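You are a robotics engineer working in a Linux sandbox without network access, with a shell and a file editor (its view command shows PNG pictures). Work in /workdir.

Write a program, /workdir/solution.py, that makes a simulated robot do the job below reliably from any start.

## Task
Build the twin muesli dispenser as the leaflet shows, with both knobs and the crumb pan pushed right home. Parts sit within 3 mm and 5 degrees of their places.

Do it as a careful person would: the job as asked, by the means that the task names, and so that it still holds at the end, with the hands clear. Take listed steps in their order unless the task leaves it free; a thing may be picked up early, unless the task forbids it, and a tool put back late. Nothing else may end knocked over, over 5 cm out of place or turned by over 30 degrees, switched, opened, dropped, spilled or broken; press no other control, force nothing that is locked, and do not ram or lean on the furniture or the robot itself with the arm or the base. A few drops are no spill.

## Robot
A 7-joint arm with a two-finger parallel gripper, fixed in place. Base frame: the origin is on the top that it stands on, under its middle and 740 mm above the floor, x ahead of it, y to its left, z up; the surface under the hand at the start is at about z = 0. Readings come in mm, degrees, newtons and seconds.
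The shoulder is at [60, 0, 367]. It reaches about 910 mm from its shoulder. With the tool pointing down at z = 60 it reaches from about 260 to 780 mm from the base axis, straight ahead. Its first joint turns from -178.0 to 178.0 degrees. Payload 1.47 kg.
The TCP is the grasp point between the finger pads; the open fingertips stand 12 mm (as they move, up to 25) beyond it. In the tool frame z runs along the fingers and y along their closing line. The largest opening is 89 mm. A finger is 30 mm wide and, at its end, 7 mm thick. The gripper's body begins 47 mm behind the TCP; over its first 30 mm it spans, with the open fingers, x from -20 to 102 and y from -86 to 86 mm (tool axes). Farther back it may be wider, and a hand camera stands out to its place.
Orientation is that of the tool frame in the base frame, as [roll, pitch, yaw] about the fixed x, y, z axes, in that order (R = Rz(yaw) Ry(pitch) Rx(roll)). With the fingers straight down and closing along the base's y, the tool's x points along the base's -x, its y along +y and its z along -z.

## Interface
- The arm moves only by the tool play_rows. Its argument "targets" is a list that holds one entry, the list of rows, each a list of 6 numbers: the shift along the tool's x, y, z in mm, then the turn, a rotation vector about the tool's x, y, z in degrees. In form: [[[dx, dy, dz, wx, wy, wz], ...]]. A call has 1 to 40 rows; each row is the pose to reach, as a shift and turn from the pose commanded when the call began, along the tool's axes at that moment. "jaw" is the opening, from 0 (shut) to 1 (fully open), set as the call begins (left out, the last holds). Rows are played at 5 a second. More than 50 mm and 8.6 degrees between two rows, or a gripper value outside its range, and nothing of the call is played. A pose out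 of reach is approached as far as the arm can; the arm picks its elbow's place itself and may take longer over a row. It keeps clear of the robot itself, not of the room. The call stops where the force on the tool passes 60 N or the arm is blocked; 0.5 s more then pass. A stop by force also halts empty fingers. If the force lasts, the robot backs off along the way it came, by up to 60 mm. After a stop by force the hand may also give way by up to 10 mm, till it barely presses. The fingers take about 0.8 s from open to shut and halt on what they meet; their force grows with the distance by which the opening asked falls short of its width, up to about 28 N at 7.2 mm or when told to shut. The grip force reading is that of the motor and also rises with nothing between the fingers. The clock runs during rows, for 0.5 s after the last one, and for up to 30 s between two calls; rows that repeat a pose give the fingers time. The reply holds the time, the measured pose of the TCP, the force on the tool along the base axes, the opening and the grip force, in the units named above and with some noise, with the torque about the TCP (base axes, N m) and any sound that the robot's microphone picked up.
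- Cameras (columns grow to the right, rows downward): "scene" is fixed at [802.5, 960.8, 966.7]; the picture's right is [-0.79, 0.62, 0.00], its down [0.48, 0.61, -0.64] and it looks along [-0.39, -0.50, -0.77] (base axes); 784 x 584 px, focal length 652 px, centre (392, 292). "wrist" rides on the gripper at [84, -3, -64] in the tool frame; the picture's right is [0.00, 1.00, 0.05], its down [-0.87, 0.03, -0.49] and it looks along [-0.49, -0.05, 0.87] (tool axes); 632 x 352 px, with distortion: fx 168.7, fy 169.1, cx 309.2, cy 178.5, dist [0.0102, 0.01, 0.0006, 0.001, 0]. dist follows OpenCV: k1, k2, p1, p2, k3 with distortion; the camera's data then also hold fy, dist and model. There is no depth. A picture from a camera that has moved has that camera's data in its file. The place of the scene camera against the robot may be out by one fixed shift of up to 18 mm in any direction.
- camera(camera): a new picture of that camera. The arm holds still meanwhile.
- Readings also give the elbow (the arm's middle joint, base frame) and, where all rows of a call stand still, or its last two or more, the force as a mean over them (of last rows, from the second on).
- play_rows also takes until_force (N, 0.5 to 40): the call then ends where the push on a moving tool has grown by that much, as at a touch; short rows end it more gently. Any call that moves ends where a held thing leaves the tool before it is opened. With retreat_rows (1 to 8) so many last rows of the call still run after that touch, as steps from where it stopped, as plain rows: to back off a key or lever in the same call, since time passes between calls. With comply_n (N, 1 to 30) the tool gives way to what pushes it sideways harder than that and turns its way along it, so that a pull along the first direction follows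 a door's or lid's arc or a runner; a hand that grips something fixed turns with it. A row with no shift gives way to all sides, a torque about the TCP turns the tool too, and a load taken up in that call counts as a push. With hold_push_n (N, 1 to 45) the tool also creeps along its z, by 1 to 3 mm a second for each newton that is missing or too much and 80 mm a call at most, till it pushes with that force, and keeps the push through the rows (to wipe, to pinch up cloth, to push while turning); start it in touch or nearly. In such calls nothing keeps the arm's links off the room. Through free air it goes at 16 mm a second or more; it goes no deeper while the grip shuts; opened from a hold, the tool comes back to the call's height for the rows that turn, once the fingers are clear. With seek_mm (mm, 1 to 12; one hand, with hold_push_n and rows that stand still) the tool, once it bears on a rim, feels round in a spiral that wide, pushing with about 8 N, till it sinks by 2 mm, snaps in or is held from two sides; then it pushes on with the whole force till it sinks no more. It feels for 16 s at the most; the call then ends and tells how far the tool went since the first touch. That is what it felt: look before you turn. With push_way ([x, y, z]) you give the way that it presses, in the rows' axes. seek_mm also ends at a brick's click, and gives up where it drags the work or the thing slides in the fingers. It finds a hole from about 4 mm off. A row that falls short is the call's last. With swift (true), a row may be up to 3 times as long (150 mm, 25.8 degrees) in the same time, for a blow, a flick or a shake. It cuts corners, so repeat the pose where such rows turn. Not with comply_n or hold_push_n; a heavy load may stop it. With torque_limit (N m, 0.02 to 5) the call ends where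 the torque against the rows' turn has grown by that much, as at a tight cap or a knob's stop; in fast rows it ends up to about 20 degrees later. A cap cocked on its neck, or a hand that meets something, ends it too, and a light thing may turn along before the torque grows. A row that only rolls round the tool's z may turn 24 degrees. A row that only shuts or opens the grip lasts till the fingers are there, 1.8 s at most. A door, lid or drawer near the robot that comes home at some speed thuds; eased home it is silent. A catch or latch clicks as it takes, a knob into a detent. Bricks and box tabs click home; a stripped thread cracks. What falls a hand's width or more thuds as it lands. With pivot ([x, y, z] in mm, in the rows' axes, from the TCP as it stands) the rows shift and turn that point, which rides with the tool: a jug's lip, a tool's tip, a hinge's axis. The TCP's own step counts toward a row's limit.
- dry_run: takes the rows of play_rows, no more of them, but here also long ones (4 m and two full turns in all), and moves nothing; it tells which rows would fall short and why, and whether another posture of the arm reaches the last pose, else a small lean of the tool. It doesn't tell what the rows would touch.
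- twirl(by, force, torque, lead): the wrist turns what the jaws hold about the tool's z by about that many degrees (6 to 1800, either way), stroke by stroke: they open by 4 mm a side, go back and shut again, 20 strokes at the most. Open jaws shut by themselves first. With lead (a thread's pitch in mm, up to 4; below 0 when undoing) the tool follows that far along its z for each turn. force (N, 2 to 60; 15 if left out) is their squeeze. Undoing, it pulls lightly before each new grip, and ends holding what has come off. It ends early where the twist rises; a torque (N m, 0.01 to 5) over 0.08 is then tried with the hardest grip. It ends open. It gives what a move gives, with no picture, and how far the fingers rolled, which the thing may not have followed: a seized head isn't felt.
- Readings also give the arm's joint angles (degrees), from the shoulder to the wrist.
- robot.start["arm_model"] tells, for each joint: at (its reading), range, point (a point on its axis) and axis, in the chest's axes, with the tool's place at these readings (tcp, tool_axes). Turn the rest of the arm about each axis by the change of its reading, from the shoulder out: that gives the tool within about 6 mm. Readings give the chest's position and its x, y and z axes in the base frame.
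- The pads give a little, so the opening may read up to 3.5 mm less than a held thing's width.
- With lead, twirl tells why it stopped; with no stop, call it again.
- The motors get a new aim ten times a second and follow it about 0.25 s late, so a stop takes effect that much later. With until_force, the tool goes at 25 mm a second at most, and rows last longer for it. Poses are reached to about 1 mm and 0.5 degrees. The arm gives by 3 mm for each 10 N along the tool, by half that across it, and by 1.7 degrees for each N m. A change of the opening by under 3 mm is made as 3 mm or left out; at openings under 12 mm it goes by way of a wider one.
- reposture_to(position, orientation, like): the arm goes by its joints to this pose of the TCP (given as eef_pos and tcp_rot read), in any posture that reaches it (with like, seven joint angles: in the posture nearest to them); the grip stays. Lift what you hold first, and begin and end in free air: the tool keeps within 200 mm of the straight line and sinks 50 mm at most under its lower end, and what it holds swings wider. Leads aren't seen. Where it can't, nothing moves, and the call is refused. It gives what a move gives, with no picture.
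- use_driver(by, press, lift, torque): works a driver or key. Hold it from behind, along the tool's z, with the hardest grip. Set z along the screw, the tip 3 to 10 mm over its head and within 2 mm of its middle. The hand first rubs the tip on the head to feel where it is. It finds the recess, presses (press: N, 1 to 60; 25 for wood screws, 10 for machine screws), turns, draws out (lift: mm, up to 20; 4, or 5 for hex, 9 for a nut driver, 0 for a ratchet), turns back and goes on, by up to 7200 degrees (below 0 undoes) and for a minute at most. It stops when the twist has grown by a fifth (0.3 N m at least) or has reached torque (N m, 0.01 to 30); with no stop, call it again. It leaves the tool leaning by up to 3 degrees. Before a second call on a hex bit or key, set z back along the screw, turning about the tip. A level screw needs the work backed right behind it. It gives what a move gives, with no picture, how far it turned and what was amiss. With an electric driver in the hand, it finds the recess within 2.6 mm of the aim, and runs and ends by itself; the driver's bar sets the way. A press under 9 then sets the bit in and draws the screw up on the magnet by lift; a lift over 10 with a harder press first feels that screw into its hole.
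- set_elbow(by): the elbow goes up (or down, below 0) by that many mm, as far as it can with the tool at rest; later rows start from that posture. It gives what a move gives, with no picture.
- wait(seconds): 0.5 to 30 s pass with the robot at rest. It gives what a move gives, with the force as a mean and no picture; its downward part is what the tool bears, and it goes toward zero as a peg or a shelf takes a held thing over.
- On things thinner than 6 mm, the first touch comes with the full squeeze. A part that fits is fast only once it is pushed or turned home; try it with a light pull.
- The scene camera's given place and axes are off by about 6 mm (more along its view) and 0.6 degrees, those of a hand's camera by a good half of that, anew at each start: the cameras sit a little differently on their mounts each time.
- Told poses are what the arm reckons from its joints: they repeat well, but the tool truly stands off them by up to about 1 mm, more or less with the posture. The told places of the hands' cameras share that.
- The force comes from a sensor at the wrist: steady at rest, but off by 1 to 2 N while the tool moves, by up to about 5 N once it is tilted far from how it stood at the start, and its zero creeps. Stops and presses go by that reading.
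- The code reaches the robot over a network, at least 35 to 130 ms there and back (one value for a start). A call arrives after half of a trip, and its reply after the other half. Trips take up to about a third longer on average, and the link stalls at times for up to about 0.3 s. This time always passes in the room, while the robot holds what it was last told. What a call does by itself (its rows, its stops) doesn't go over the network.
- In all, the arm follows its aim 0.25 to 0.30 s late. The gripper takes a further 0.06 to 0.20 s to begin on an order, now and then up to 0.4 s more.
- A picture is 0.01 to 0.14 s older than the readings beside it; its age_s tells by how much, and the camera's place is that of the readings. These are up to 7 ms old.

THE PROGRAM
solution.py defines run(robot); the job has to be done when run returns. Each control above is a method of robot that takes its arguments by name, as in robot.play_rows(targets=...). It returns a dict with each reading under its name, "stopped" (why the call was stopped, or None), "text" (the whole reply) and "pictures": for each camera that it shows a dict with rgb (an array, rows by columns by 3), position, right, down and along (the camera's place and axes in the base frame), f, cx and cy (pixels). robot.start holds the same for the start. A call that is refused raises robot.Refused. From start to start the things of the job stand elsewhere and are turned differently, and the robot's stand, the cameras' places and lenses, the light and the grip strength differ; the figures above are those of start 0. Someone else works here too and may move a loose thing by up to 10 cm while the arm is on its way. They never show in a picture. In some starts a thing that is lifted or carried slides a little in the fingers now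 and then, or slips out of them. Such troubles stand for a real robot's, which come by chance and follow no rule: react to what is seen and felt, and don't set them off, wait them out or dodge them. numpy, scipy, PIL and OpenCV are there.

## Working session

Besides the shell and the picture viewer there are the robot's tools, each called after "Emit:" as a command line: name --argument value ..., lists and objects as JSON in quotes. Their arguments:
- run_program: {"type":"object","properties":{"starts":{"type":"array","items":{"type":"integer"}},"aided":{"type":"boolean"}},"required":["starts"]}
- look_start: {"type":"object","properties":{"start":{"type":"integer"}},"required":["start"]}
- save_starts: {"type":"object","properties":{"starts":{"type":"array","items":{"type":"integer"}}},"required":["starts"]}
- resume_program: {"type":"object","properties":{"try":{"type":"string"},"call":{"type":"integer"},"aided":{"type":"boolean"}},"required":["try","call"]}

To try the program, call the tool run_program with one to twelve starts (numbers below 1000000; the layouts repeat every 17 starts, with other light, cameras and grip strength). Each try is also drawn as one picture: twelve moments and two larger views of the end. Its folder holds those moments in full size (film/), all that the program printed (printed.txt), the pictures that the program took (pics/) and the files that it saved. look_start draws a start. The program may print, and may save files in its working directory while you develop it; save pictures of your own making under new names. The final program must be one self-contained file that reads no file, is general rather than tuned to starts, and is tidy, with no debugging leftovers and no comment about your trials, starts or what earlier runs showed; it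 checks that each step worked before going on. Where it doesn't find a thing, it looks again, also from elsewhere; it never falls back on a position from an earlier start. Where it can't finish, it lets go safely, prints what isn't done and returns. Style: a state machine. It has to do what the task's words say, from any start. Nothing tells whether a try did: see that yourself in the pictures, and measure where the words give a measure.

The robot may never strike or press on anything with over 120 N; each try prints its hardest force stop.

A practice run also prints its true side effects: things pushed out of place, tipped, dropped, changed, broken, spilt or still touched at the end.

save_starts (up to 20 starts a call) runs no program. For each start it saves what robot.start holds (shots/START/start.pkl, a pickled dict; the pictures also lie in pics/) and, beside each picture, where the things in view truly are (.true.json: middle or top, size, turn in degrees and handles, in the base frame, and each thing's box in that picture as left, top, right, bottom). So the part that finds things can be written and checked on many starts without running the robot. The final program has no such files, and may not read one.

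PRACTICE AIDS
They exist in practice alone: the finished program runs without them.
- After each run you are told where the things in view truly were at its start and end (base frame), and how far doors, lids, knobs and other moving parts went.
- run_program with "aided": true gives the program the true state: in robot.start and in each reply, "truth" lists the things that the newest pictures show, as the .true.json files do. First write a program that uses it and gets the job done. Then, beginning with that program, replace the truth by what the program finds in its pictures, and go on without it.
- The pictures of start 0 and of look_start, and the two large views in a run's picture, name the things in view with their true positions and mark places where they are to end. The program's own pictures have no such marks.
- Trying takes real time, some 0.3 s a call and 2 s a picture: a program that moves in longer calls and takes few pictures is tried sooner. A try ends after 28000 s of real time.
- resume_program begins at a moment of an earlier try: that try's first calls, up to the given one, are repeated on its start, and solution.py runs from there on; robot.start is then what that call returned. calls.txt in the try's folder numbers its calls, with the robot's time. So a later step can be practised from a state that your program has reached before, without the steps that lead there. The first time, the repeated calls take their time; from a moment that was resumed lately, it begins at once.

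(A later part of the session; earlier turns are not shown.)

View /workdir/v/m0.png

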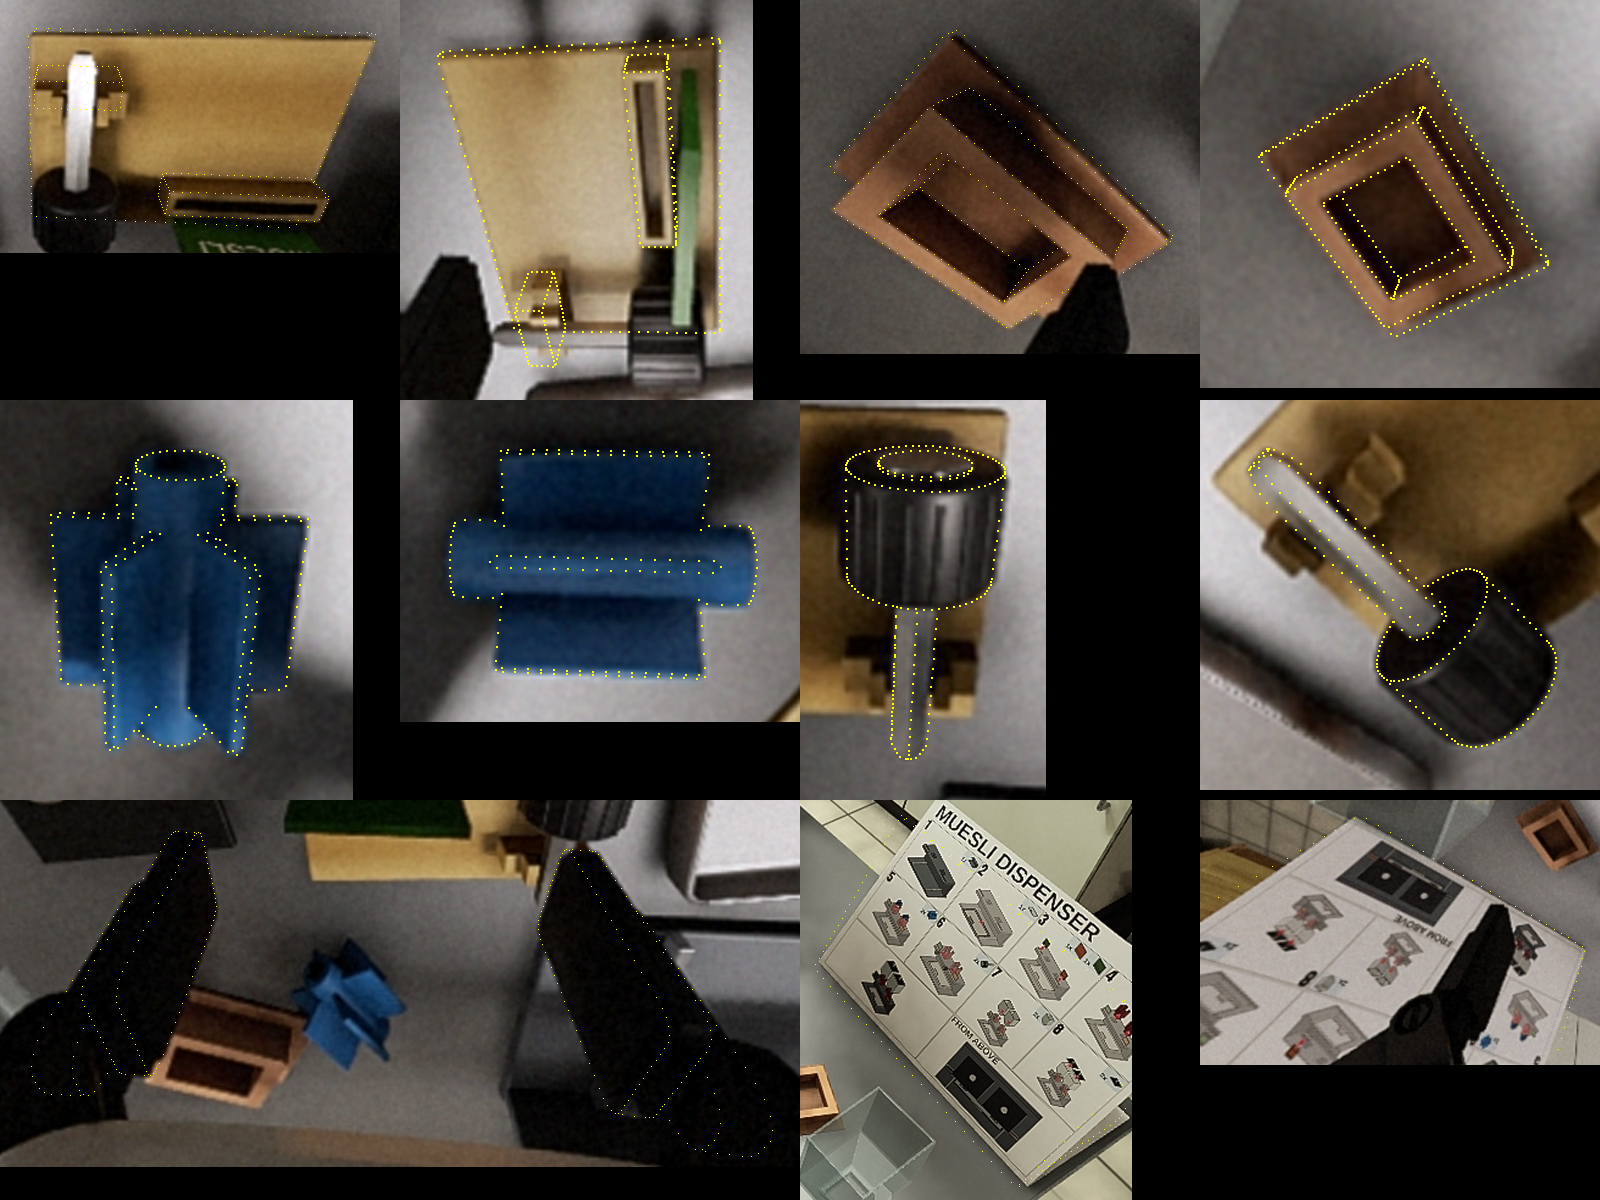

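```bash
cd /workdir && ls && for f in src/*.py; do echo "#### $f"; cat $f; done
```

```text
base.py
crop.py
dev.py
f_more.py
f_parts.py
f_stand.py
m14.pkl
mont.py
pics
runs
shapefit.py
shots
solution.py
src
start0
v
#### src/00_head.py
"""Builds the twin muesli dispenser.

The parts are found by fitting edge models to the pictures of both cameras.
Grasps and paths are planned against those models, every part is fed into its
seat by feel, and each step is checked before the next.  The job itself is the
state machine `Job` at the end of this file.

Units: mm, degrees, newtons.  Poses are 4x4 matrices in the base frame.
"""
import itertools

import cv2
import numpy as np
from scipy.spatial import ConvexHull
from scipy.spatial.transform import Rotation
#### src/10_geometry.py
# --------------------------------------------------------------------------
# Poses and solids
# --------------------------------------------------------------------------

def shift(x=0.0, y=0.0, z=0.0):
    pose = np.eye(4)
    pose[:3, 3] = x, y, z
    return pose


def turn(x=0.0, y=0.0, z=0.0):
    """The turn by a rotation vector."""
    pose = np.eye(4)
    pose[:3, :3] = cv2.Rodrigues(np.radians([x, y, z]).astype(float))[0]
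    return pose


def inverse(pose):
    back = np.eye(4)
    back[:3, :3] = pose[:3, :3].T
    back[:3, 3] = -pose[:3, :3].T @ pose[:3, 3]
    return back


def carry(pose, points):
    return np.asarray(points, float) @ pose[:3, :3].T + pose[:3, 3]


def turn_vector(pose):
    return Rotation.from_matrix(pose[:3, :3]).as_rotvec(degrees=True)


def heading(pose):
    return np.degrees(np.arctan2(pose[1, 0], pose[0, 0]))


def wrap(angle):
    return (angle + 180.0) % 360.0 - 180.0


def length(vectors):
    return np.linalg.norm(vectors, axis=-1)


def unit(vectors):
    return vectors / np.maximum(length(vectors), 1e-9)[..., None]


def apart(a, b):
    """Distance and angle between two poses."""
    cosine = (np.sum(a[:3, :3] * b[:3, :3]) - 1) / 2
    return length(a[:3, 3] - b[:3, 3]), np.degrees(np.arccos(np.clip(cosine, -1, 1)))


def between(a, b, step, degrees=8.0):
    """Evenly spaced poses after a, up to b."""
    distance, angle = apart(a, b)
    count = int(max(1, np.ceil(distance / step - 1e-6), np.ceil(angle / degrees)))
    vector = turn_vector(inverse(a) @ b)
    return [shift(*(b[:3, 3] - a[:3, 3]) * k / count) @ a @ turn(*vector * k / count)
            for k in range(1, count + 1)]


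def box(x0, x1, y0, y1, z0, z1):
    return np.array(list(itertools.product((x0, x1), (y0, y1), (z0, z1))), float)


def oblong(half_x, half_y, z, corner=0.0):
    """The corners of a level rectangle, rounded if `corner` gives a radius."""
    angles = np.radians(np.linspace(0, 90, 6) if corner else [0])
    return np.array([(sx * (half_x - corner + corner * np.cos(a)),
                      sy * (half_y - corner + corner * np.sin(a)), z)
                     for sx in (-1, 1) for sy in (-1, 1) for a in angles])


def circle(radius, z, sides=32):
    angles = np.arange(sides) * 2 * np.pi / sides
    return np.column_stack([radius * np.cos(angles), radius * np.sin(angles), np.full(sides, z)])


def loft(*rings):
    return np.vstack(rings)


def walls(low, high, thickness):
    """The four walls of a tube between two rectangles, each (half x, half y, z)."""
    solids = []
    for axis, side in itertools.product((0, 1), (-1, 1)):
        rings = loft(*[oblong(x - inset, y - inset, z)
                       for x, y, z in (low, high) for inset in (0, thickness)])
        solids.append(rings[rings[:, axis] * side > 0])
    return solids


class Body:
    """A union of convex solids, each given by its corners."""

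    def __init__(self, solids):
        self.solids = [np.asarray(solid, float) for solid in solids]
        self.hulls = [ConvexHull(solid) for solid in self.solids]
        faces = [hull.equations[np.unique(hull.equations.round(3), axis=0, return_index=True)[1]]
                 for hull in self.hulls]
        self.planes = np.vstack(faces)
        self.first_plane = np.cumsum([0] + [len(f) for f in faces[:-1]])
        self.corners = np.vstack(self.solids)
        self.low, self.high = self.corners.min(0), self.corners.max(0)
        self.middle = (self.low + self.high) / 2
        self.radius = length(self.corners - self.middle).max()

    def distance(self, points):
        """A lower bound of each point's distance from the body; below zero inside."""
        heights = points @ self.planes[:, :3].T + self.planes[:, 3]
        return np.maximum.reduceat(heights, self.first_plane, axis=-1).min(-1)

    def hides(self, points, eye):
        """Which of the points the body hides from the eye."""
        start = points @ self.planes[:, :3].T + self.planes[:, 3] + 0.08
        slope = (eye - points) @ self.planes[:, :3].T
        slope[np.abs(slope) < 1e-9] = 1e-9
        crossing = -start / slope
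        enters = np.maximum.reduceat(np.where(slope < 0, crossing, 0), self.first_plane, axis=1)
        leaves = np.minimum.reduceat(np.where(slope > 0, crossing, 1), self.first_plane, axis=1)
        return (enters < leaves).any(1)

    def edges(self):
        """Each edge as (index of one corner, of the other, both faces' normals)."""
        offset = 0
        for hull in self.hulls:
            normals = hull.equations[:, :3]
            for face, neighbours in enumerate(hull.neighbors):
                for k, other in enumerate(neighbours):
                    if other > face and normals[face] @ normals[other] < 0.9999:
                        a, b = np.delete(hull.simplices[face], k) + offset
                        yield a, b, normals[face], normals[other]
            offset += len(hull.points)

    def skin(self, spacing):
        """Points that cover the body's surface."""
        points = []
        for hull in self.hulls:
            for triangle in hull.points[hull.simplices]:
                n = int(np.ceil(length(triangle - np.roll(triangle, 1, 0)).max() / spacing * 1.5))
                i, j = np.triu_indices(n + 1)
                points.append(np.column_stack([i, j - i, n - j]) / n @ triangle)
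        rims = [np.linspace(self.corners[a], self.corners[b],
                            int(length(self.corners[a] - self.corners[b]) / spacing * 1.5) + 2)
                for a, b, _, _ in self.edges()]
        points = np.vstack([self.corners] + rims + points)
        return points[np.unique((points / spacing).round(), axis=0, return_index=True)[1]]


class Outline:
    """Points along the edges of a body, to be matched with edges in pictures."""

    def __init__(self, body, spacing):
        rows = []
        for a, b, one, other in body.edges():
            span = length(body.corners[a] - body.corners[b])
            count = int(min(round(span / spacing + 0.2), 12 + span / spacing / 4))
            rows += [(a, b, (k + 0.5) / count, *one, *other) for k in range(count)]
        rows = np.array(rows)
        a, b = body.corners[rows[:, 0].astype(int)], body.corners[rows[:, 1].astype(int)]
        points, ways = a + (b - a) * rows[:, 2:3], unit(b - a)
        one, other = rows[:, 3:6], rows[:, 6:9]

        # Edges inside the union, or where two solids join flush, do not show.
        angles = (np.arange(24) + 0.5) * np.pi / 12
        around = (np.cos(angles)[:, None, None] * one
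                  + np.sin(angles)[:, None, None] * np.cross(ways, one))
        filled = (body.distance(points + 0.2 * around) < 0).sum(0)
        sharp = np.sum(one * other, 1) < np.cos(np.radians(25))
        shows = np.where(sharp, (filled != 12) & (filled < 24), filled <= 12)
        keep = np.flatnonzero(shows)
        keep = keep[np.sort(np.unique(points[keep].round(1), axis=0, return_index=True)[1])]
        self.rows = rows[keep]
        self.points, self.ways, self.sharp = points[keep], ways[keep], sharp[keep]
        self.one, self.other = one[keep], other[keep]

    def showing(self, eye):
        """Which points lie on a sharp edge or on the silhouette of a round face."""
        sight = eye - self.points
        return self.sharp | (np.sum(sight * self.one, 1) * np.sum(sight * self.other, 1) < 0)
#### src/20_parts.py
class Shape:
    def __init__(self, solids, spacing=3.0, clear=False):
        self.body, self.clear = Body(solids), clear
        self.outline = Outline(self.body, spacing) if spacing else None


class Thing:
    def __init__(self, name, shape, pose, size=1.0):
        self.name, self.shape, self.pose, self.size = name, shape, pose, size

    def world(self, points):
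        return carry(self.pose, np.asarray(points, float) * self.size)

    def local(self, points):
        return carry(inverse(self.pose), points) / self.size

    def hides(self, points, eye):
        if self.shape.clear:
            return np.zeros(len(points), bool)
        return self.shape.body.hides(self.local(points), self.local(eye))
#### src/30_vision.py
# --------------------------------------------------------------------------
# Pictures and edge fitting
# --------------------------------------------------------------------------

def sample(image, pixels):
    """Bilinear values of an image at an array of pixels of any shape."""
    flat = pixels.reshape(-1, 2).astype(np.float32)
    padded = np.vstack([flat, np.zeros((-len(flat) % 1024 or 1024, 2), np.float32)])
    values = cv2.remap(image, padded.reshape(-1, 1024, 2), None, cv2.INTER_LINEAR,
                       borderMode=cv2.BORDER_REPLICATE)
    return values.reshape(len(padded), -1)[:len(flat)].reshape(pixels.shape[:-1] + image.shape[2:])


class View:
    """One picture.  `mounts` holds the corrections to the cameras' told places."""

    def __init__(self, picture, camera, mounts, robot_parts=()):
        self.camera, self.mounts, self.robot_parts = camera, mounts, list(robot_parts)
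        self.told = np.eye(4)
        axes = np.column_stack([picture["right"], picture["down"], picture["along"]])
        self.told[:3, :3] = Rotation.from_matrix(axes).as_matrix()
        self.told[:3, 3] = picture["position"]
        self.focal = np.array([picture["f"], picture.get("fy", picture["f"])], float)
        self.centre = np.array([picture["cx"], picture["cy"]], float)
        self.dist = np.array(picture.get("dist", np.zeros(5)), float)
        self.rgb = np.ascontiguousarray(picture["rgb"], np.uint8)
        self.tone = cv2.GaussianBlur(np.sqrt((self.rgb + np.float32(10)) * 255), (0, 0), 0.6)
        self.extent = np.array(self.rgb.shape[1::-1])

    @property
    def pose(self):
        return self.told @ self.mounts[self.camera]

    @property
    def eye(self):
        return self.pose[:3, 3]

    def project(self, points):
        """The points' pixels, and which of them lie in the picture."""
        local = carry(inverse(self.pose), points)
        depth = np.maximum(local[..., 2], 1.0)
        x, y = np.clip(local[..., 0] / depth, -3, 3), np.clip(local[..., 1] / depth, -3, 3)
        k1, k2, p1, p2, k3 = self.dist
        r2 = x * x + y * y
        radial = 1 + r2 * (k1 + r2 * (k2 + r2 * k3))
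        pixels = np.stack([x * radial + 2 * p1 * x * y + p2 * (r2 + 2 * x * x),
                           y * radial + p1 * (r2 + 2 * y * y) + 2 * p2 * x * y], -1)
        pixels = pixels * self.focal + self.centre
        inside = ((pixels > 3) & (pixels < self.extent - 4)).all(-1)
        return pixels, inside & (local[..., 2] > 15) & (r2 < 2.3)

    def edge_points(self, thing, others=(), coarse=False):
        """Indices, pixels and pixel normals of the thing's edge points that are in sight."""
        outline = thing.shape.coarse if coarse else thing.shape.outline
        index = np.flatnonzero(outline.showing(thing.local(self.eye)))
        points = thing.world(outline.points[index])
        pixels, seen = self.project(points)
        for blocker in [thing, *self.robot_parts, *(o for o in others if o is not thing)]:
            if seen.any():
                seen[seen] = ~blocker.hides(points[seen], self.eye)
        along = self.project(thing.world(outline.points[index] + outline.ways[index]))[0] - pixels
        seen &= length(along) * length(points - self.eye) > 0.3 * self.focal[0]
        return index[seen], pixels[seen], unit(along[seen]) @ [[0, 1], [-1, 0]]

    def nearest_edges(self, pixels, normals, reach):
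        """Per pixel: how far along its normal the likeliest edge is, and how clear (0 to 1)."""
        across = np.arange(-np.ceil(reach) - 1.5, np.ceil(reach) + 1.6, 0.5)
        tangents = normals @ [[0, 1], [-1, 0]]
        grid = (pixels[:, None, None] + across[:, None, None] * normals[:, None, None]
                + np.arange(-3, 3.1, 1.5)[:, None] * tangents[:, None, None])
        profile = sample(self.tone, grid).mean(2)
        slope = length(profile[:, 2:] - profile[:, :-2])
        before, here, after = slope[:, :-2], slope[:, 1:-1], slope[:, 2:]
        offsets = across[2:-2] + 0.25 * (after - before) / np.maximum(2 * here - before - after, 1e-3)
        floor = np.maximum(3.0, 0.3 * cv2.dilate(slope, np.ones((1, 13), np.uint8))[:, 1:-1])
        clear = np.where((here >= before) & (here > after), here**2 / (here**2 + floor**2), 0)
        best = np.argmax(clear * np.exp(-(offsets / reach) ** 2), 1)
        rows = np.arange(len(pixels))
        return np.clip(offsets[rows, best], -2 * reach, 2 * reach), clear[rows, best]


def fit_edges(pairs, others, apply, spreads, reaches):
    """Draws the edges of (thing, view) pairs onto those in the pictures.

    `apply(values)` sets the unknowns, `spreads` says how far each may be off,
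    and `reaches` lists the search width in pixels for each round.
    """
    spreads = np.array(spreads, float)
    values = np.zeros(len(spreads))
    for reach in reaches:
        apply(values)
        matches, errors, weights = [], [], []
        for thing, view in pairs:
            index, pixels, normals = view.edge_points(thing, others)
            if len(index):
                offsets, clear = view.nearest_edges(pixels, normals, reach)
                matches.append((thing, view, index, pixels, normals))
                errors.append(offsets)
                weights.append(clear**2)
        if not matches:
            break
        errors, weights, columns = np.concatenate(errors), np.concatenate(weights), []
        for nudge in np.diag(spreads * 1e-3):
            apply(values + nudge)
            columns.append(np.concatenate([
                np.sum((view.project(thing.world(thing.shape.outline.points[index]))[0] - pixels)
                       * normals, 1) for thing, view, index, pixels, normals in matches]) * 1e3)
        slopes, step = np.column_stack(columns), np.zeros(len(spreads))
        for _ in range(4):
            robust = weights / (1 + ((errors - slopes @ step) / (0.4 * reach)) ** 2) ** 2
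            step = np.linalg.solve(slopes.T * robust @ slopes + np.eye(len(step)),
                                   slopes.T * robust @ errors - values / spreads)
        values = values + step * spreads
    apply(values)
    return values
```

```bash
cd /workdir && for f in dev.py base.py shapefit.py f_stand.py f_parts.py f_more.py mont.py; do echo "#### $f"; cat $f; done
```

```text
#### dev.py
import glob,pickle,json,os,sys,time,types
import numpy as np, cv2
from mont import mont
np.set_printoptions(precision=2,suppress=True,linewidth=200)
def source(): return '\n\n'.join(open(f).read() for f in sorted(glob.glob('/workdir/src/*.py')))
for _f in sorted(glob.glob('/workdir/src/*.py')): exec(compile(open(_f).read(),_f,'exec'),globals())
def loadpic(png):
    d={k:(np.array(v) if isinstance(v,list) else v) for k,v in json.load(open(png[:-4]+'.json')).items()}
    d['rgb']=cv2.imread(png)[:,:,::-1].copy(); return d
def draw(view,things,others=(),s=2,crop=None,pad=25,col=(0,255,255)):
    im=cv2.resize(view.rgb[:,:,::-1],None,fx=s,fy=s,interpolation=cv2.INTER_CUBIC); al=[]
    for t in things:
        _,px,n=view.edge_points(t,others); al.append(px)
        for p in ((px+.5)*s-.5).round().astype(int): im[p[1]:p[1]+1+(s>2.5),p[0]:p[0]+1+(s>2.5)]=col
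    al=np.vstack(al) if al else []
    if crop and len(al):
        lo=np.maximum(al.min(0)-pad,0); hi=al.max(0)+pad
        im=im[int(lo[1]*s):int(hi[1]*s),int(lo[0]*s):int(hi[0]*s)]
    return im
def drawfit(view,things,others=(),size=420,pad=12):
    al=np.vstack([view.edge_points(t,others)[1] for t in things])
    if not len(al): return np.zeros((10,10,3),np.uint8)
    return draw(view,things,others,min(6,size/(np.ptp(al,axis=0).max()+2*pad)),True,pad)
#### base.py
import numpy as np, cv2, pickle
from scipy.spatial.transform import Rotation as Ro
np.set_printoptions(precision=2,suppress=True,linewidth=200)
def Rz(a): return Ro.from_euler('z',a,degrees=True).as_matrix()
def Rx(a): return Ro.from_euler('x',a,degrees=True).as_matrix()
def Ry(a): return Ro.from_euler('y',a,degrees=True).as_matrix()
def down(head):
    # tool x points along heading head
    return Rz(head)@np.diag([1.,-1,-1])
class Arm:
    def __init__(s,robot):
        s.r=robot; s.take(robot.start); s.shots=[]
    def take(s,o):
        s.o=o; s.p=np.array(o['eef_pos']); s.R=Ro.from_euler('xyz',o['tcp_rot'],degrees=True).as_matrix(); s.q=np.array(o['joint angles']); return o
    def rows(s,poses):
        return [[*map(float,s.R.T@(p-s.p)),*map(float,Ro.from_matrix(s.R.T@R).as_rotvec(degrees=True))] for p,R in poses]
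    def go(s,p=None,R=None,step=40,hold=1,**kw):
        p=s.p if p is None else np.array(p,float); R=s.R if R is None else R
        w=Ro.from_matrix(s.R.T@R).as_rotvec(degrees=True)
        n=int(max(1,np.ceil(np.linalg.norm(p-s.p)/step),np.ceil(np.linalg.norm(w)/8)))
        P=[(s.p+(p-s.p)*k/n,s.R@Ro.from_rotvec(w*k/n,degrees=True).as_matrix()) for k in range(1,n+1)]
        P+=[P[-1]]*hold
        return s.take(s.r.play_rows(targets=[s.rows(P)],**kw))
    def head(s): return np.degrees(np.arctan2(s.R[1,0],s.R[0,0]))
    def travel(s,p,head,z=300):
        p=np.array(p,float)
        if s.p[2]<z-1 or s.R[2,2]>-0.999: s.go([*s.p[:2],max(z,s.p[2])],down(s.head()))
        az0=np.degrees(np.arctan2(s.p[1],s.p[0]-60)); az1=np.degrees(np.arctan2(p[1],p[0]-60))
        wrap=lambda a:(a+180)%360-180
        h0=s.head(); j=s.q[6]+(az1-az0)
        d=wrap(head-h0)
        d=min([d,d-360,d+360],key=lambda x:abs(j-x))
        n=int(abs(d)//120)+1; p0=s.p.copy(); p1=np.array([*p[:2],max(z,p[2])])
        for k in range(1,n+1): s.go(p0+(p1-p0)*k/n,down(h0+d*k/n))
    def shot(s,cam='wrist',tag=''):
        o=s.r.camera(camera=cam); pic=o['pictures'][cam]
        s.shots.append(dict(tag=tag,cam=cam,pic=pic,p=s.p.copy(),R=s.R.copy(),truth=o.get('truth'))); return pic
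    def save(s): pickle.dump(s.shots,open('shots.pkl','wb'))
#### shapefit.py
from dev import *
def tip(gap): return np.sqrt(55**2-(gap/2-8.95)**2)-30.04
def fingers(gap):
    t=tip(gap); g=gap/2; S=[box(-29,29,-53,53,-155,-46)]
    for s in (-1,1):
        S+=[box(-16,16,s*(g-.5),s*(g+7),t-42,t+1),box(-9,9,s*g,s*(g+14),t-42,t-7),loft(box(-16,16,s*(g-1),s*(g+18),t-60,t-40),box(-16,16,s*(g+30),s*(g+44),t-80,t-58))]
    return S
def mkview(s,mounts,gap=None):
    parts=[]
    if gap is not None:
        T=np.eye(4);T[:3,:3]=s['R'];T[:3,3]=s['p']; parts=[Thing('hand',Shape(fingers(gap),0),T)]
    return View(s['pic'],s['cam'],mounts,parts)
def six(v): return shift(*v[:3])@turn(*v[3:6])
def shapefit(build,P,free,groups,size,mounts=None,reaches=(6,4,3,2,2,1.5,1.5,1.2),clear=False,spacing=2.,ps=[5,5,5,3,3,3],sp=2.,intr=False):
    """groups: list of [pose, views]"""
    P=dict(P); things=[Thing('t',None,g[0],size) for g in groups]; allv=[v for g in groups for v in g[1]]
    for r in reaches:
        sh=Shape(build(**P),spacing,clear); rows=sh.outline.rows
        for t in things: t.shape=sh
        p0=[t.pose for t in things]; m0=mounts['wrist'] if mounts else None; P0=dict(P); f0=allv[0].focal.copy(); c0=allv[0].centre.copy(); d0=allv[0].dist.copy()
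        def apply(v):
            for k,x in zip(free,v): P[k]=P0[k]+x
            c=np.vstack(build(**P)); a,b=c[rows[:,0].astype(int)],c[rows[:,1].astype(int)]; sh.outline.points=a+(b-a)*rows[:,2:3]
            v=v[len(free):]
            for t,p in zip(things,p0): t.pose=p@six(v); v=v[6:]
            if mounts: mounts['wrist']=m0@six(v); v=v[6:]
            if intr:
                for w in allv: w.focal=f0+v[0]; w.centre=c0+v[1:3]; w.dist=d0+[v[3],0,0,0,0]
        fit_edges([(t,v) for t,g in zip(things,groups) for v in g[1]],(),apply,[sp]*len(free)+list(ps)*len(things)+([3,3,3,.5,.5,.5] if mounts else [])+([2,2,2,.01] if intr else []),[r])
    e=[]
    for t,g in zip(things,groups):
        for v in g[1]:
            i,px,n=v.edge_points(t)
            if len(i): o,c=v.nearest_edges(px,n,1.5); e.append(round(float(np.median(abs(o[c>.6]))),2))
    print({k:round(float(P[k]),2) for k in free},e)
    return P,things
def show(things,groups,out,cols=3,size=560):
    mont([drawfit(v,[t],size=size) for t,g in zip(things,groups) for v in g[1]],cols,out)
#### f_stand.py
from shapefit import *
S=pickle.load(open('runs/006_start14/shots.pkl','rb'))
mounts=dict(wrist=np.eye(4),scene=np.eye(4))
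V=[mkview(s,mounts,88.8) for s in S[:13]]
def stand(bz,bf,bb,wf,wb,top,und,sf,hx,hy,hw,hd,tx,ty,tw,td,sw,sd,tz,ri,ro,rz,rb,L,LB):
    o=[box(-LB,LB,bf,bb,0,bz),box(-L,L,wf,wb,bz,und),box(-L,L,sf,hy-hd,und,top),box(-L,L,hy+hd,wb,und,top),box(-hx+hw,hx-hw,hy-hd,hy+hd,und,top)]
    for s in (-1,1):
        o+=[box(s*(hx+hw),s*L,hy-hd,hy+hd,und,top),box(s*ri,s*ro,bf,rb,bz,rz)]
        for q in (-1,1): o+=[box(s*tx-tw,s*tx+tw,ty+q*sd,ty+q*td,top,tz),box(s*tx+q*sw,s*tx+q*tw,ty-sd,ty+sd,top,tz)]
    return o
P=dict(bz=5,bf=-85,bb=85,wf=63,wb=75,top=122,und=108,sf=-36,hx=68,hy=8,hw=20,hd=17,tx=130,ty=-25,tw=29.5,td=6,sw=26,sd=3,tz=135,ri=106.5,ro=111.5,rz=13,rb=60,L=160,LB=160)
g=[[shift(306,94,-3)@turn(z=76),V]]
P,th=shapefit(stand,P,[],g,1.036,mounts,reaches=(8,6,4),spacing=4)
g[0][0]=th[0].pose
fr=[k for k in P if k not in('bf',)]
P,th=shapefit(stand,P,fr,g,1.036,mounts,spacing=3,ps=[3,3,1e-3,.3,.3,2])
print(th[0].pose[:3,3],turn_vector(th[0].pose),mounts['wrist'][:3,3],turn_vector(mounts['wrist']))
g[0][0]=th[0].pose; print(V[0].focal,V[0].centre,V[0].dist*100)
P,th=shapefit(stand,P,fr,g,1.036,mounts,spacing=3,ps=[3,3,1e-3,.3,.3,2],intr=True,reaches=(2,1.5,1.2,1.2))
print(th[0].pose[:3,3],turn_vector(th[0].pose),mounts['wrist'][:3,3],turn_vector(mounts['wrist']));print(V[0].focal,V[0].centre,V[0].dist*100)
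pickle.dump((mounts,V[0].focal,V[0].centre,V[0].dist),open('m14.pkl','wb'))
mont([draw(V[i],th,s=1.5) for i in (2,4,8,12)],2,'v/m0.png')
#### f_parts.py
from shapefit import *
mounts=pickle.load(open('m14.pkl','rb'))[0]
sc=loadpic('runs/004_start14/pics/000_scene.png'); SZ=1.036
def tool(head,p): return shift(*p)@turn(z=head)@turn(x=180)
def shown(lean,roll,off,dist):
    zt=-sc['along']*np.cos(np.radians(lean))+sc['down']*np.sin(np.radians(lean)); y=sc['right']
    T=np.eye(4); T[:3,:3]=Rotation.from_matrix(np.column_stack([np.cross(y,zt),y,zt])).as_matrix(); T=T@turn(z=roll+180)
    T[:3,3]=sc['position']+sc['along']*(dist+(110 if lean==90 else 0))-T[:3,:3]@off; return T
def V(n,c='scene',r='004'): return View(loadpic(f'runs/{r}_start14/pics/{n:03d}_{c}.png'),c,mounts)
def coarse(build,P,groups,clear=False):
    sh=Shape(build(**P),3,clear)
    for g in groups:
        v=g[1][0]
        if v.camera!='scene': continue
        t=Thing('t',sh,g[0],SZ); i,px,n=v.edge_points(t); best=(-1,)
        G=cv2.GaussianBlur(v.tone,(0,0),1.5); gx=cv2.Sobel(G,-1,1,0); gy=cv2.Sobel(G,-1,0,1)
        for dx in range(-50,51,2):
            q=px[None]+np.array([[dx,dy] for dy in range(-50,51,2)])[:,None]
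            r=length(sample(gx,q)*n[:,:1]+sample(gy,q)*n[:,1:]); r=(r/(r+15)).mean(1); k=r.argmax()
            if r[k]>best[0]: best=(r[k],dx,-50+2*k)
        d=(g[0][:3,3]-v.eye)@v.pose[:3,2]/v.focal[0]; print(np.round(best,2),end=' ')
        g[0]=shift(*(v.pose[:3,0]*best[1]+v.pose[:3,1]*best[2])*d)@g[0]
ims=[]
def do(build,P,free,groups,clear=False,nshow=2):
    coarse(build,P,groups,clear)
    _,th=shapefit(build,P,[],groups,SZ,reaches=(6,4,3),clear=clear,ps=[5,5,5,1,1,1])
    for t,g in zip(th,groups): g[0]=t.pose
    P,th=shapefit(build,P,free or list(P),groups,SZ,clear=clear,reaches=(4,3,2,2,1.5,1.5,1.2,1.2),ps=[3,3,3,1,1,3])
    ims.extend([drawfit(v,[t],size=460) for t,g in zip(th,groups) for v in g[1]][:nshow]); return th
def chute(sx,sy,sh,ch,cz,sl,sb,w):
    o=[loft(oblong(sx-ch,sy-ch,0),oblong(sx,sy,cz),oblong(sx,sy,sh)),box(-28,28,-23,23,sh,sh+3)]
    for s in(-1,1):
        o+=[box(s*(28-w),s*28,-23,23,sh,94),box(-28,28,s*(23-w),s*23,sh,sb)]+[box(q*sl,q*28,s*(23-w),s*23,sb,94) for q in(-1,1)]
    return o
O=shift(287,391,-3)@turn(z=-52); H=inverse(tool(38,[287,391,90]))@O
do(chute,dict(sx=19.4,sy=16.4,sh=24,ch=1.5,cz=3,sl=8.5,sb=46,w=3),None,[[shown(90,0,[0,0,45],260)@H,[V(19)]],[shown(90,90,[0,0,45],260)@H,[V(22)]],[O,[V(5,'wrist'),V(35,'wrist'),V(43,'wrist')]]])
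def lid(px,py,ch,cz,z0,z1,r0,r1,z2,z3):
    return [loft(oblong(px-ch,py-ch,0),oblong(px,py,cz),oblong(px,py,z0)),box(-57,57,-44.5,44.5,z0,z1),loft(circle(r0,z1),circle(r0,z2)),loft(circle(r1,z2),circle(r1,z3))]
O=shift(529,257,-3)@turn(z=58); H=inverse(tool(58,[529,257,40]))@O
do(lid,dict(px=51,py=38.5,ch=1,cz=2,z0=7,z1=11,r0=7,r1=11,z2=21,z3=33),None,[[shown(90,0,[0,0,30],260)@H,[V(110)]],[shown(90,90,[0,0,30],260)@H,[V(113)]],[O,[V(97,'wrist'),V(35,'wrist')]]])
def hopper(nx,ny,ch,cz,z0,fx,fy,z1,bx,by,z2,w):
    return [loft(oblong(nx-ch,ny-ch,0),oblong(nx,ny,cz),oblong(nx,ny,z0)),box(-fx,fx,-fy,fy,z0,z1),loft(oblong(bx,by,z1),oblong(55,42.5,z2))]+walls((55,42.5,z2),(55,42.5,149),w)
O=shift(428,473,7)@turn(z=-93); H=inverse(tool(87,[470,461,162]))@O
do(hopper,dict(nx=24.5,ny=19.5,ch=1.5,cz=3,z0=14,fx=28,fy=23,z1=17,bx=25,by=20,z2=49,w=3),None,[[shown(90,0,[0,40,80],330)@H,[V(137)]],[shown(90,90,[0,40,80],330)@H,[V(140)]],[O,[V(125,'wrist')]]],True,3)
def pan(bx,by,z1,c,c0,tw,ty0,ty1,tz):
    return [loft(oblong(bx,by,0,c0),oblong(105,55,z1,c)),box(-tw,tw,ty0,ty1,z1,tz)]
O=shift(479,16,-3)@turn(z=89); H=inverse(tool(89,[534,15,42]))@O
do(pan,dict(bx=104,by=54,z1=16,c=7,c0=6,tw=25,ty0=-55,ty1=-51,tz=36),None,[[shown(90,0,[0,40,30],330)@H,[V(164)]],[shown(90,90,[0,40,30],330)@H,[V(167)]],[O,[V(151,'wrist'),V(66,'wrist')]]],False,3)
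def knob(r,z0,z1,rs,z2,rt,rc,z3):
    return [loft(circle(rc,0),circle(rc,z0)),loft(circle(r,z0),circle(r,z1)),loft(circle(rs,z1,6),circle(rs,z2,6),circle(rt,z3,6))]
O=shift(424,-224,20)@turn(z=80)@turn(x=-90)@shift(z=-37.3); H=inverse(tool(-10,[447.6,-228.2,37]))@O
th=do(knob,dict(r=15.5,z0=1,z1=23,rs=4.6,z2=67,rt=2.5,rc=9,z3=72),['r','z0','z1','rs','z2','rt','rc'],[[shown(90,90,[-20,0,14],230)@H,[V(83)]],[shown(30,20,[-20,0,14],230)@H,[V(86)]],[shown(90,0,[-20,0,14],230)@H,[V(80)]]],False,2)
mont(ims,4,'v/m0.png')
#### f_more.py
from shapefit import *
exec(open('f_stand.py').read().split("V=[mk")[1].split('\n',1)[1].split("P=dict")[0])
S=pickle.load(open('runs/003_start0/shots.pkl','rb')); SZ=1.024
mounts=dict(wrist=np.eye(4),scene=np.eye(4))
V=[mkview(s,mounts,88.8) for s in S]
P=dict(bz=8,bf=-85,bb=85,wf=60,wb=70.5,top=125,und=111.5,sf=-36,hx=68,hy=9,hw=20,hd=17,tx=128.3,ty=-25,tw=28.8,td=5.5,sw=25.6,sd=2.6,tz=137,ri=106.8,ro=112.8,rz=16,rb=58,L=160,LB=160)
g=[[shift(300,313,0)@turn(z=84),[V[i] for i in (2,3,4,5,7,8,11,12,24,25)]]]
_,th=shapefit(stand,P,[],g,SZ,mounts,reaches=(8,6,4,3,2,2,1.5),spacing=4,ps=[3,3,3,.01,.01,2])
print(th[0].pose[:3,3],turn_vector(th[0].pose),mounts['wrist'][:3,3],turn_vector(mounts['wrist'])); g[0][0]=th[0].pose
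_,th=shapefit(stand,P,[k for k in P if k not in('top','hy')],g,SZ,mounts,reaches=(2,2,1.5,1.2),ps=[3,3,3,.01,.01,2])
ims=[]
def do(build,P,free,groups,k,**kw):
    _,th=shapefit(build,P,[],groups,SZ,reaches=(4,3),ps=[2,2,2,.1,.1,2])
    for t,g in zip(th,groups): g[0]=t.pose
    P,th=shapefit(build,P,free or list(P),groups,SZ,reaches=(6,5,4,3,2,2,1.5,1.5,1.2,1.2),**kw)
    print('   ',th[0].pose[:3,3],Rotation.from_matrix(th[0].pose[:3,:3]).as_euler('ZXZ',degrees=True))
    ims.extend([drawfit(V[i],th[:1],size=400) for i in k]); return th
def rest(bz,tx,ty,tw,td,tz,cx,cy,cw,cd):
    return [box(-56.5,56.5,-40,40,0,bz),box(tx-tw,tx+tw,ty-td,ty+td,bz,tz),box(cx-cw,cx+cw,cy-cd,cy+cd,bz,23)]
do(rest,dict(bz=6,tx=25,ty=-20,tw=28.6,td=5.6,tz=17,cx=-39,cy=24,cw=14,cd=4),None,[[shift(476,512,0)@turn(z=86),V[14:22]]],[18,20],ps=[1,1,.01,.01,.01,1])
def holder(bz,ox,oy,ix,iy):
    return [box(-50,50,-40,40,0,bz)]+[box(s*ix,s*ox,-oy,oy,bz,23) for s in(-1,1)]+[box(-ix,ix,s*iy,s*oy,bz,23) for s in(-1,1)]
do(holder,dict(bz=3,ox=37,oy=31,ix=25.5,iy=20.5),None,[[shift(306,656,0)@turn(z=60),[V[i] for i in (9,10,11,27,2,22)]]],[10,27],ps=[1,1,.01,.01,.01,1])
def wheel(r,R,t,h):
    return [loft(circle(r,-28),circle(r,28))]+[carry(turn(z=a),box(-R,R,-t,t,-h,h)) for a in (0,60,120)]
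do(wheel,dict(r=8,R=22.4,t=1.5,h=18.5),None,[[shift(370,565,20)@turn(z=113)@turn(x=-90),V[9:14]]],[10,12])
def knob(r,z0,z1,rs,z2,rt,rc,z3):
    return [loft(circle(rc,0),circle(rc,z0)),loft(circle(r,z0),circle(r,z1)),carry(turn(z=30),loft(circle(rs,z1,6),circle(rs,z2,6),circle(rt,z3,6)))]
do(knob,dict(r=15.5,z0=.6,z1=24,rs=4.6,z2=67,rt=2.5,rc=9,z3=72),['r','z1','rs','z2','rt','rc','z3'],[[shift(471,473,22)@turn(z=86)@turn(x=-90)@shift(z=-36.9),V[14:19]]],[14,17])
# fingers
def fing(g,t,th,w,bt,bw,bth,c):
    o=[]
    for s in (-1,1):
        pad=lambda w,z0,z1,c,y0,y1: np.vstack([oblong(w,(z1-z0)/2,y,c)[:,[0,2,1]]+[0,0,(z0+z1)/2] for y in (y0,y1)])
        o+=[pad(w,t-41,t,c,s*g,s*(g+th)),pad(bw,t-48,bt,6,s*(g+th),s*(g+bth))]
    return o
W=[]
for i in (6,9,11,14,15,19,20,21,24,25):
    v=mkview(S[i],mounts); T=np.eye(4);T[:3,:3]=S[i]['R'];T[:3,3]=S[i]['p']; v.told=inverse(T)@v.told; W.append(v)
print([w.told[:3,3] for w in W[:5]])
P,th=shapefit(fing,dict(g=44.4,t=12,th=6,w=16,bt=4,bw=8,bth=13,c=4),['g','t','th','w','bt','bth'],[[np.eye(4),W]],1,ps=[1e-3]*6,reaches=(4,3,2,1.5))
ims+=[drawfit(W[5],th,size=800)[:,:400],drawfit(W[5],th,size=800)[:,400:]]
sc=View(loadpic('shots/0/pics/000_scene.png'),'scene',mounts)
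L=Thing('l',Shape([loft(box(-221.5,221.5,-101.5,101.5,0,1),box(-221.5,221.5,-2,2,279,280))],8),shift(52,719,0)@turn(z=82),.95)
ims+=[drawfit(sc,[L],size=400),drawfit(V[27],[L],size=400)]
mont(ims,4,'v/m0.png')
#### mont.py
import sys,cv2,numpy as np
def mont(ims,cols,out,s=1.0,labels=None):
    ims=[cv2.imread(i) if isinstance(i,str) else i for i in ims]
    ims=[cv2.resize(i,None,fx=s,fy=s,interpolation=cv2.INTER_AREA if s<1 else cv2.INTER_CUBIC) if s!=1 else i.copy() for i in ims]
    h=max(i.shape[0] for i in ims);w=max(i.shape[1] for i in ims)
    rows=(len(ims)+cols-1)//cols
    M=np.zeros((rows*h,cols*w,3),np.uint8)
    for k,i in enumerate(ims):
        if i.ndim==2: i=cv2.cvtColor(i,cv2.COLOR_GRAY2BGR)
        if labels: cv2.putText(i,str(labels[k]),(4,16),0,0.55,(0,255,255),2)
        M[k//cols*h:k//cols*h+i.shape[0],k%cols*w:k%cols*w+i.shape[1]]=i
    cv2.imwrite(out,M)
if __name__=='__main__':
    mont(sys.argv[4:],int(sys.argv[2]),sys.argv[1],float(sys.argv[3]),[a.split('/')[-1][:3] for a in sys.argv[4:]])
```

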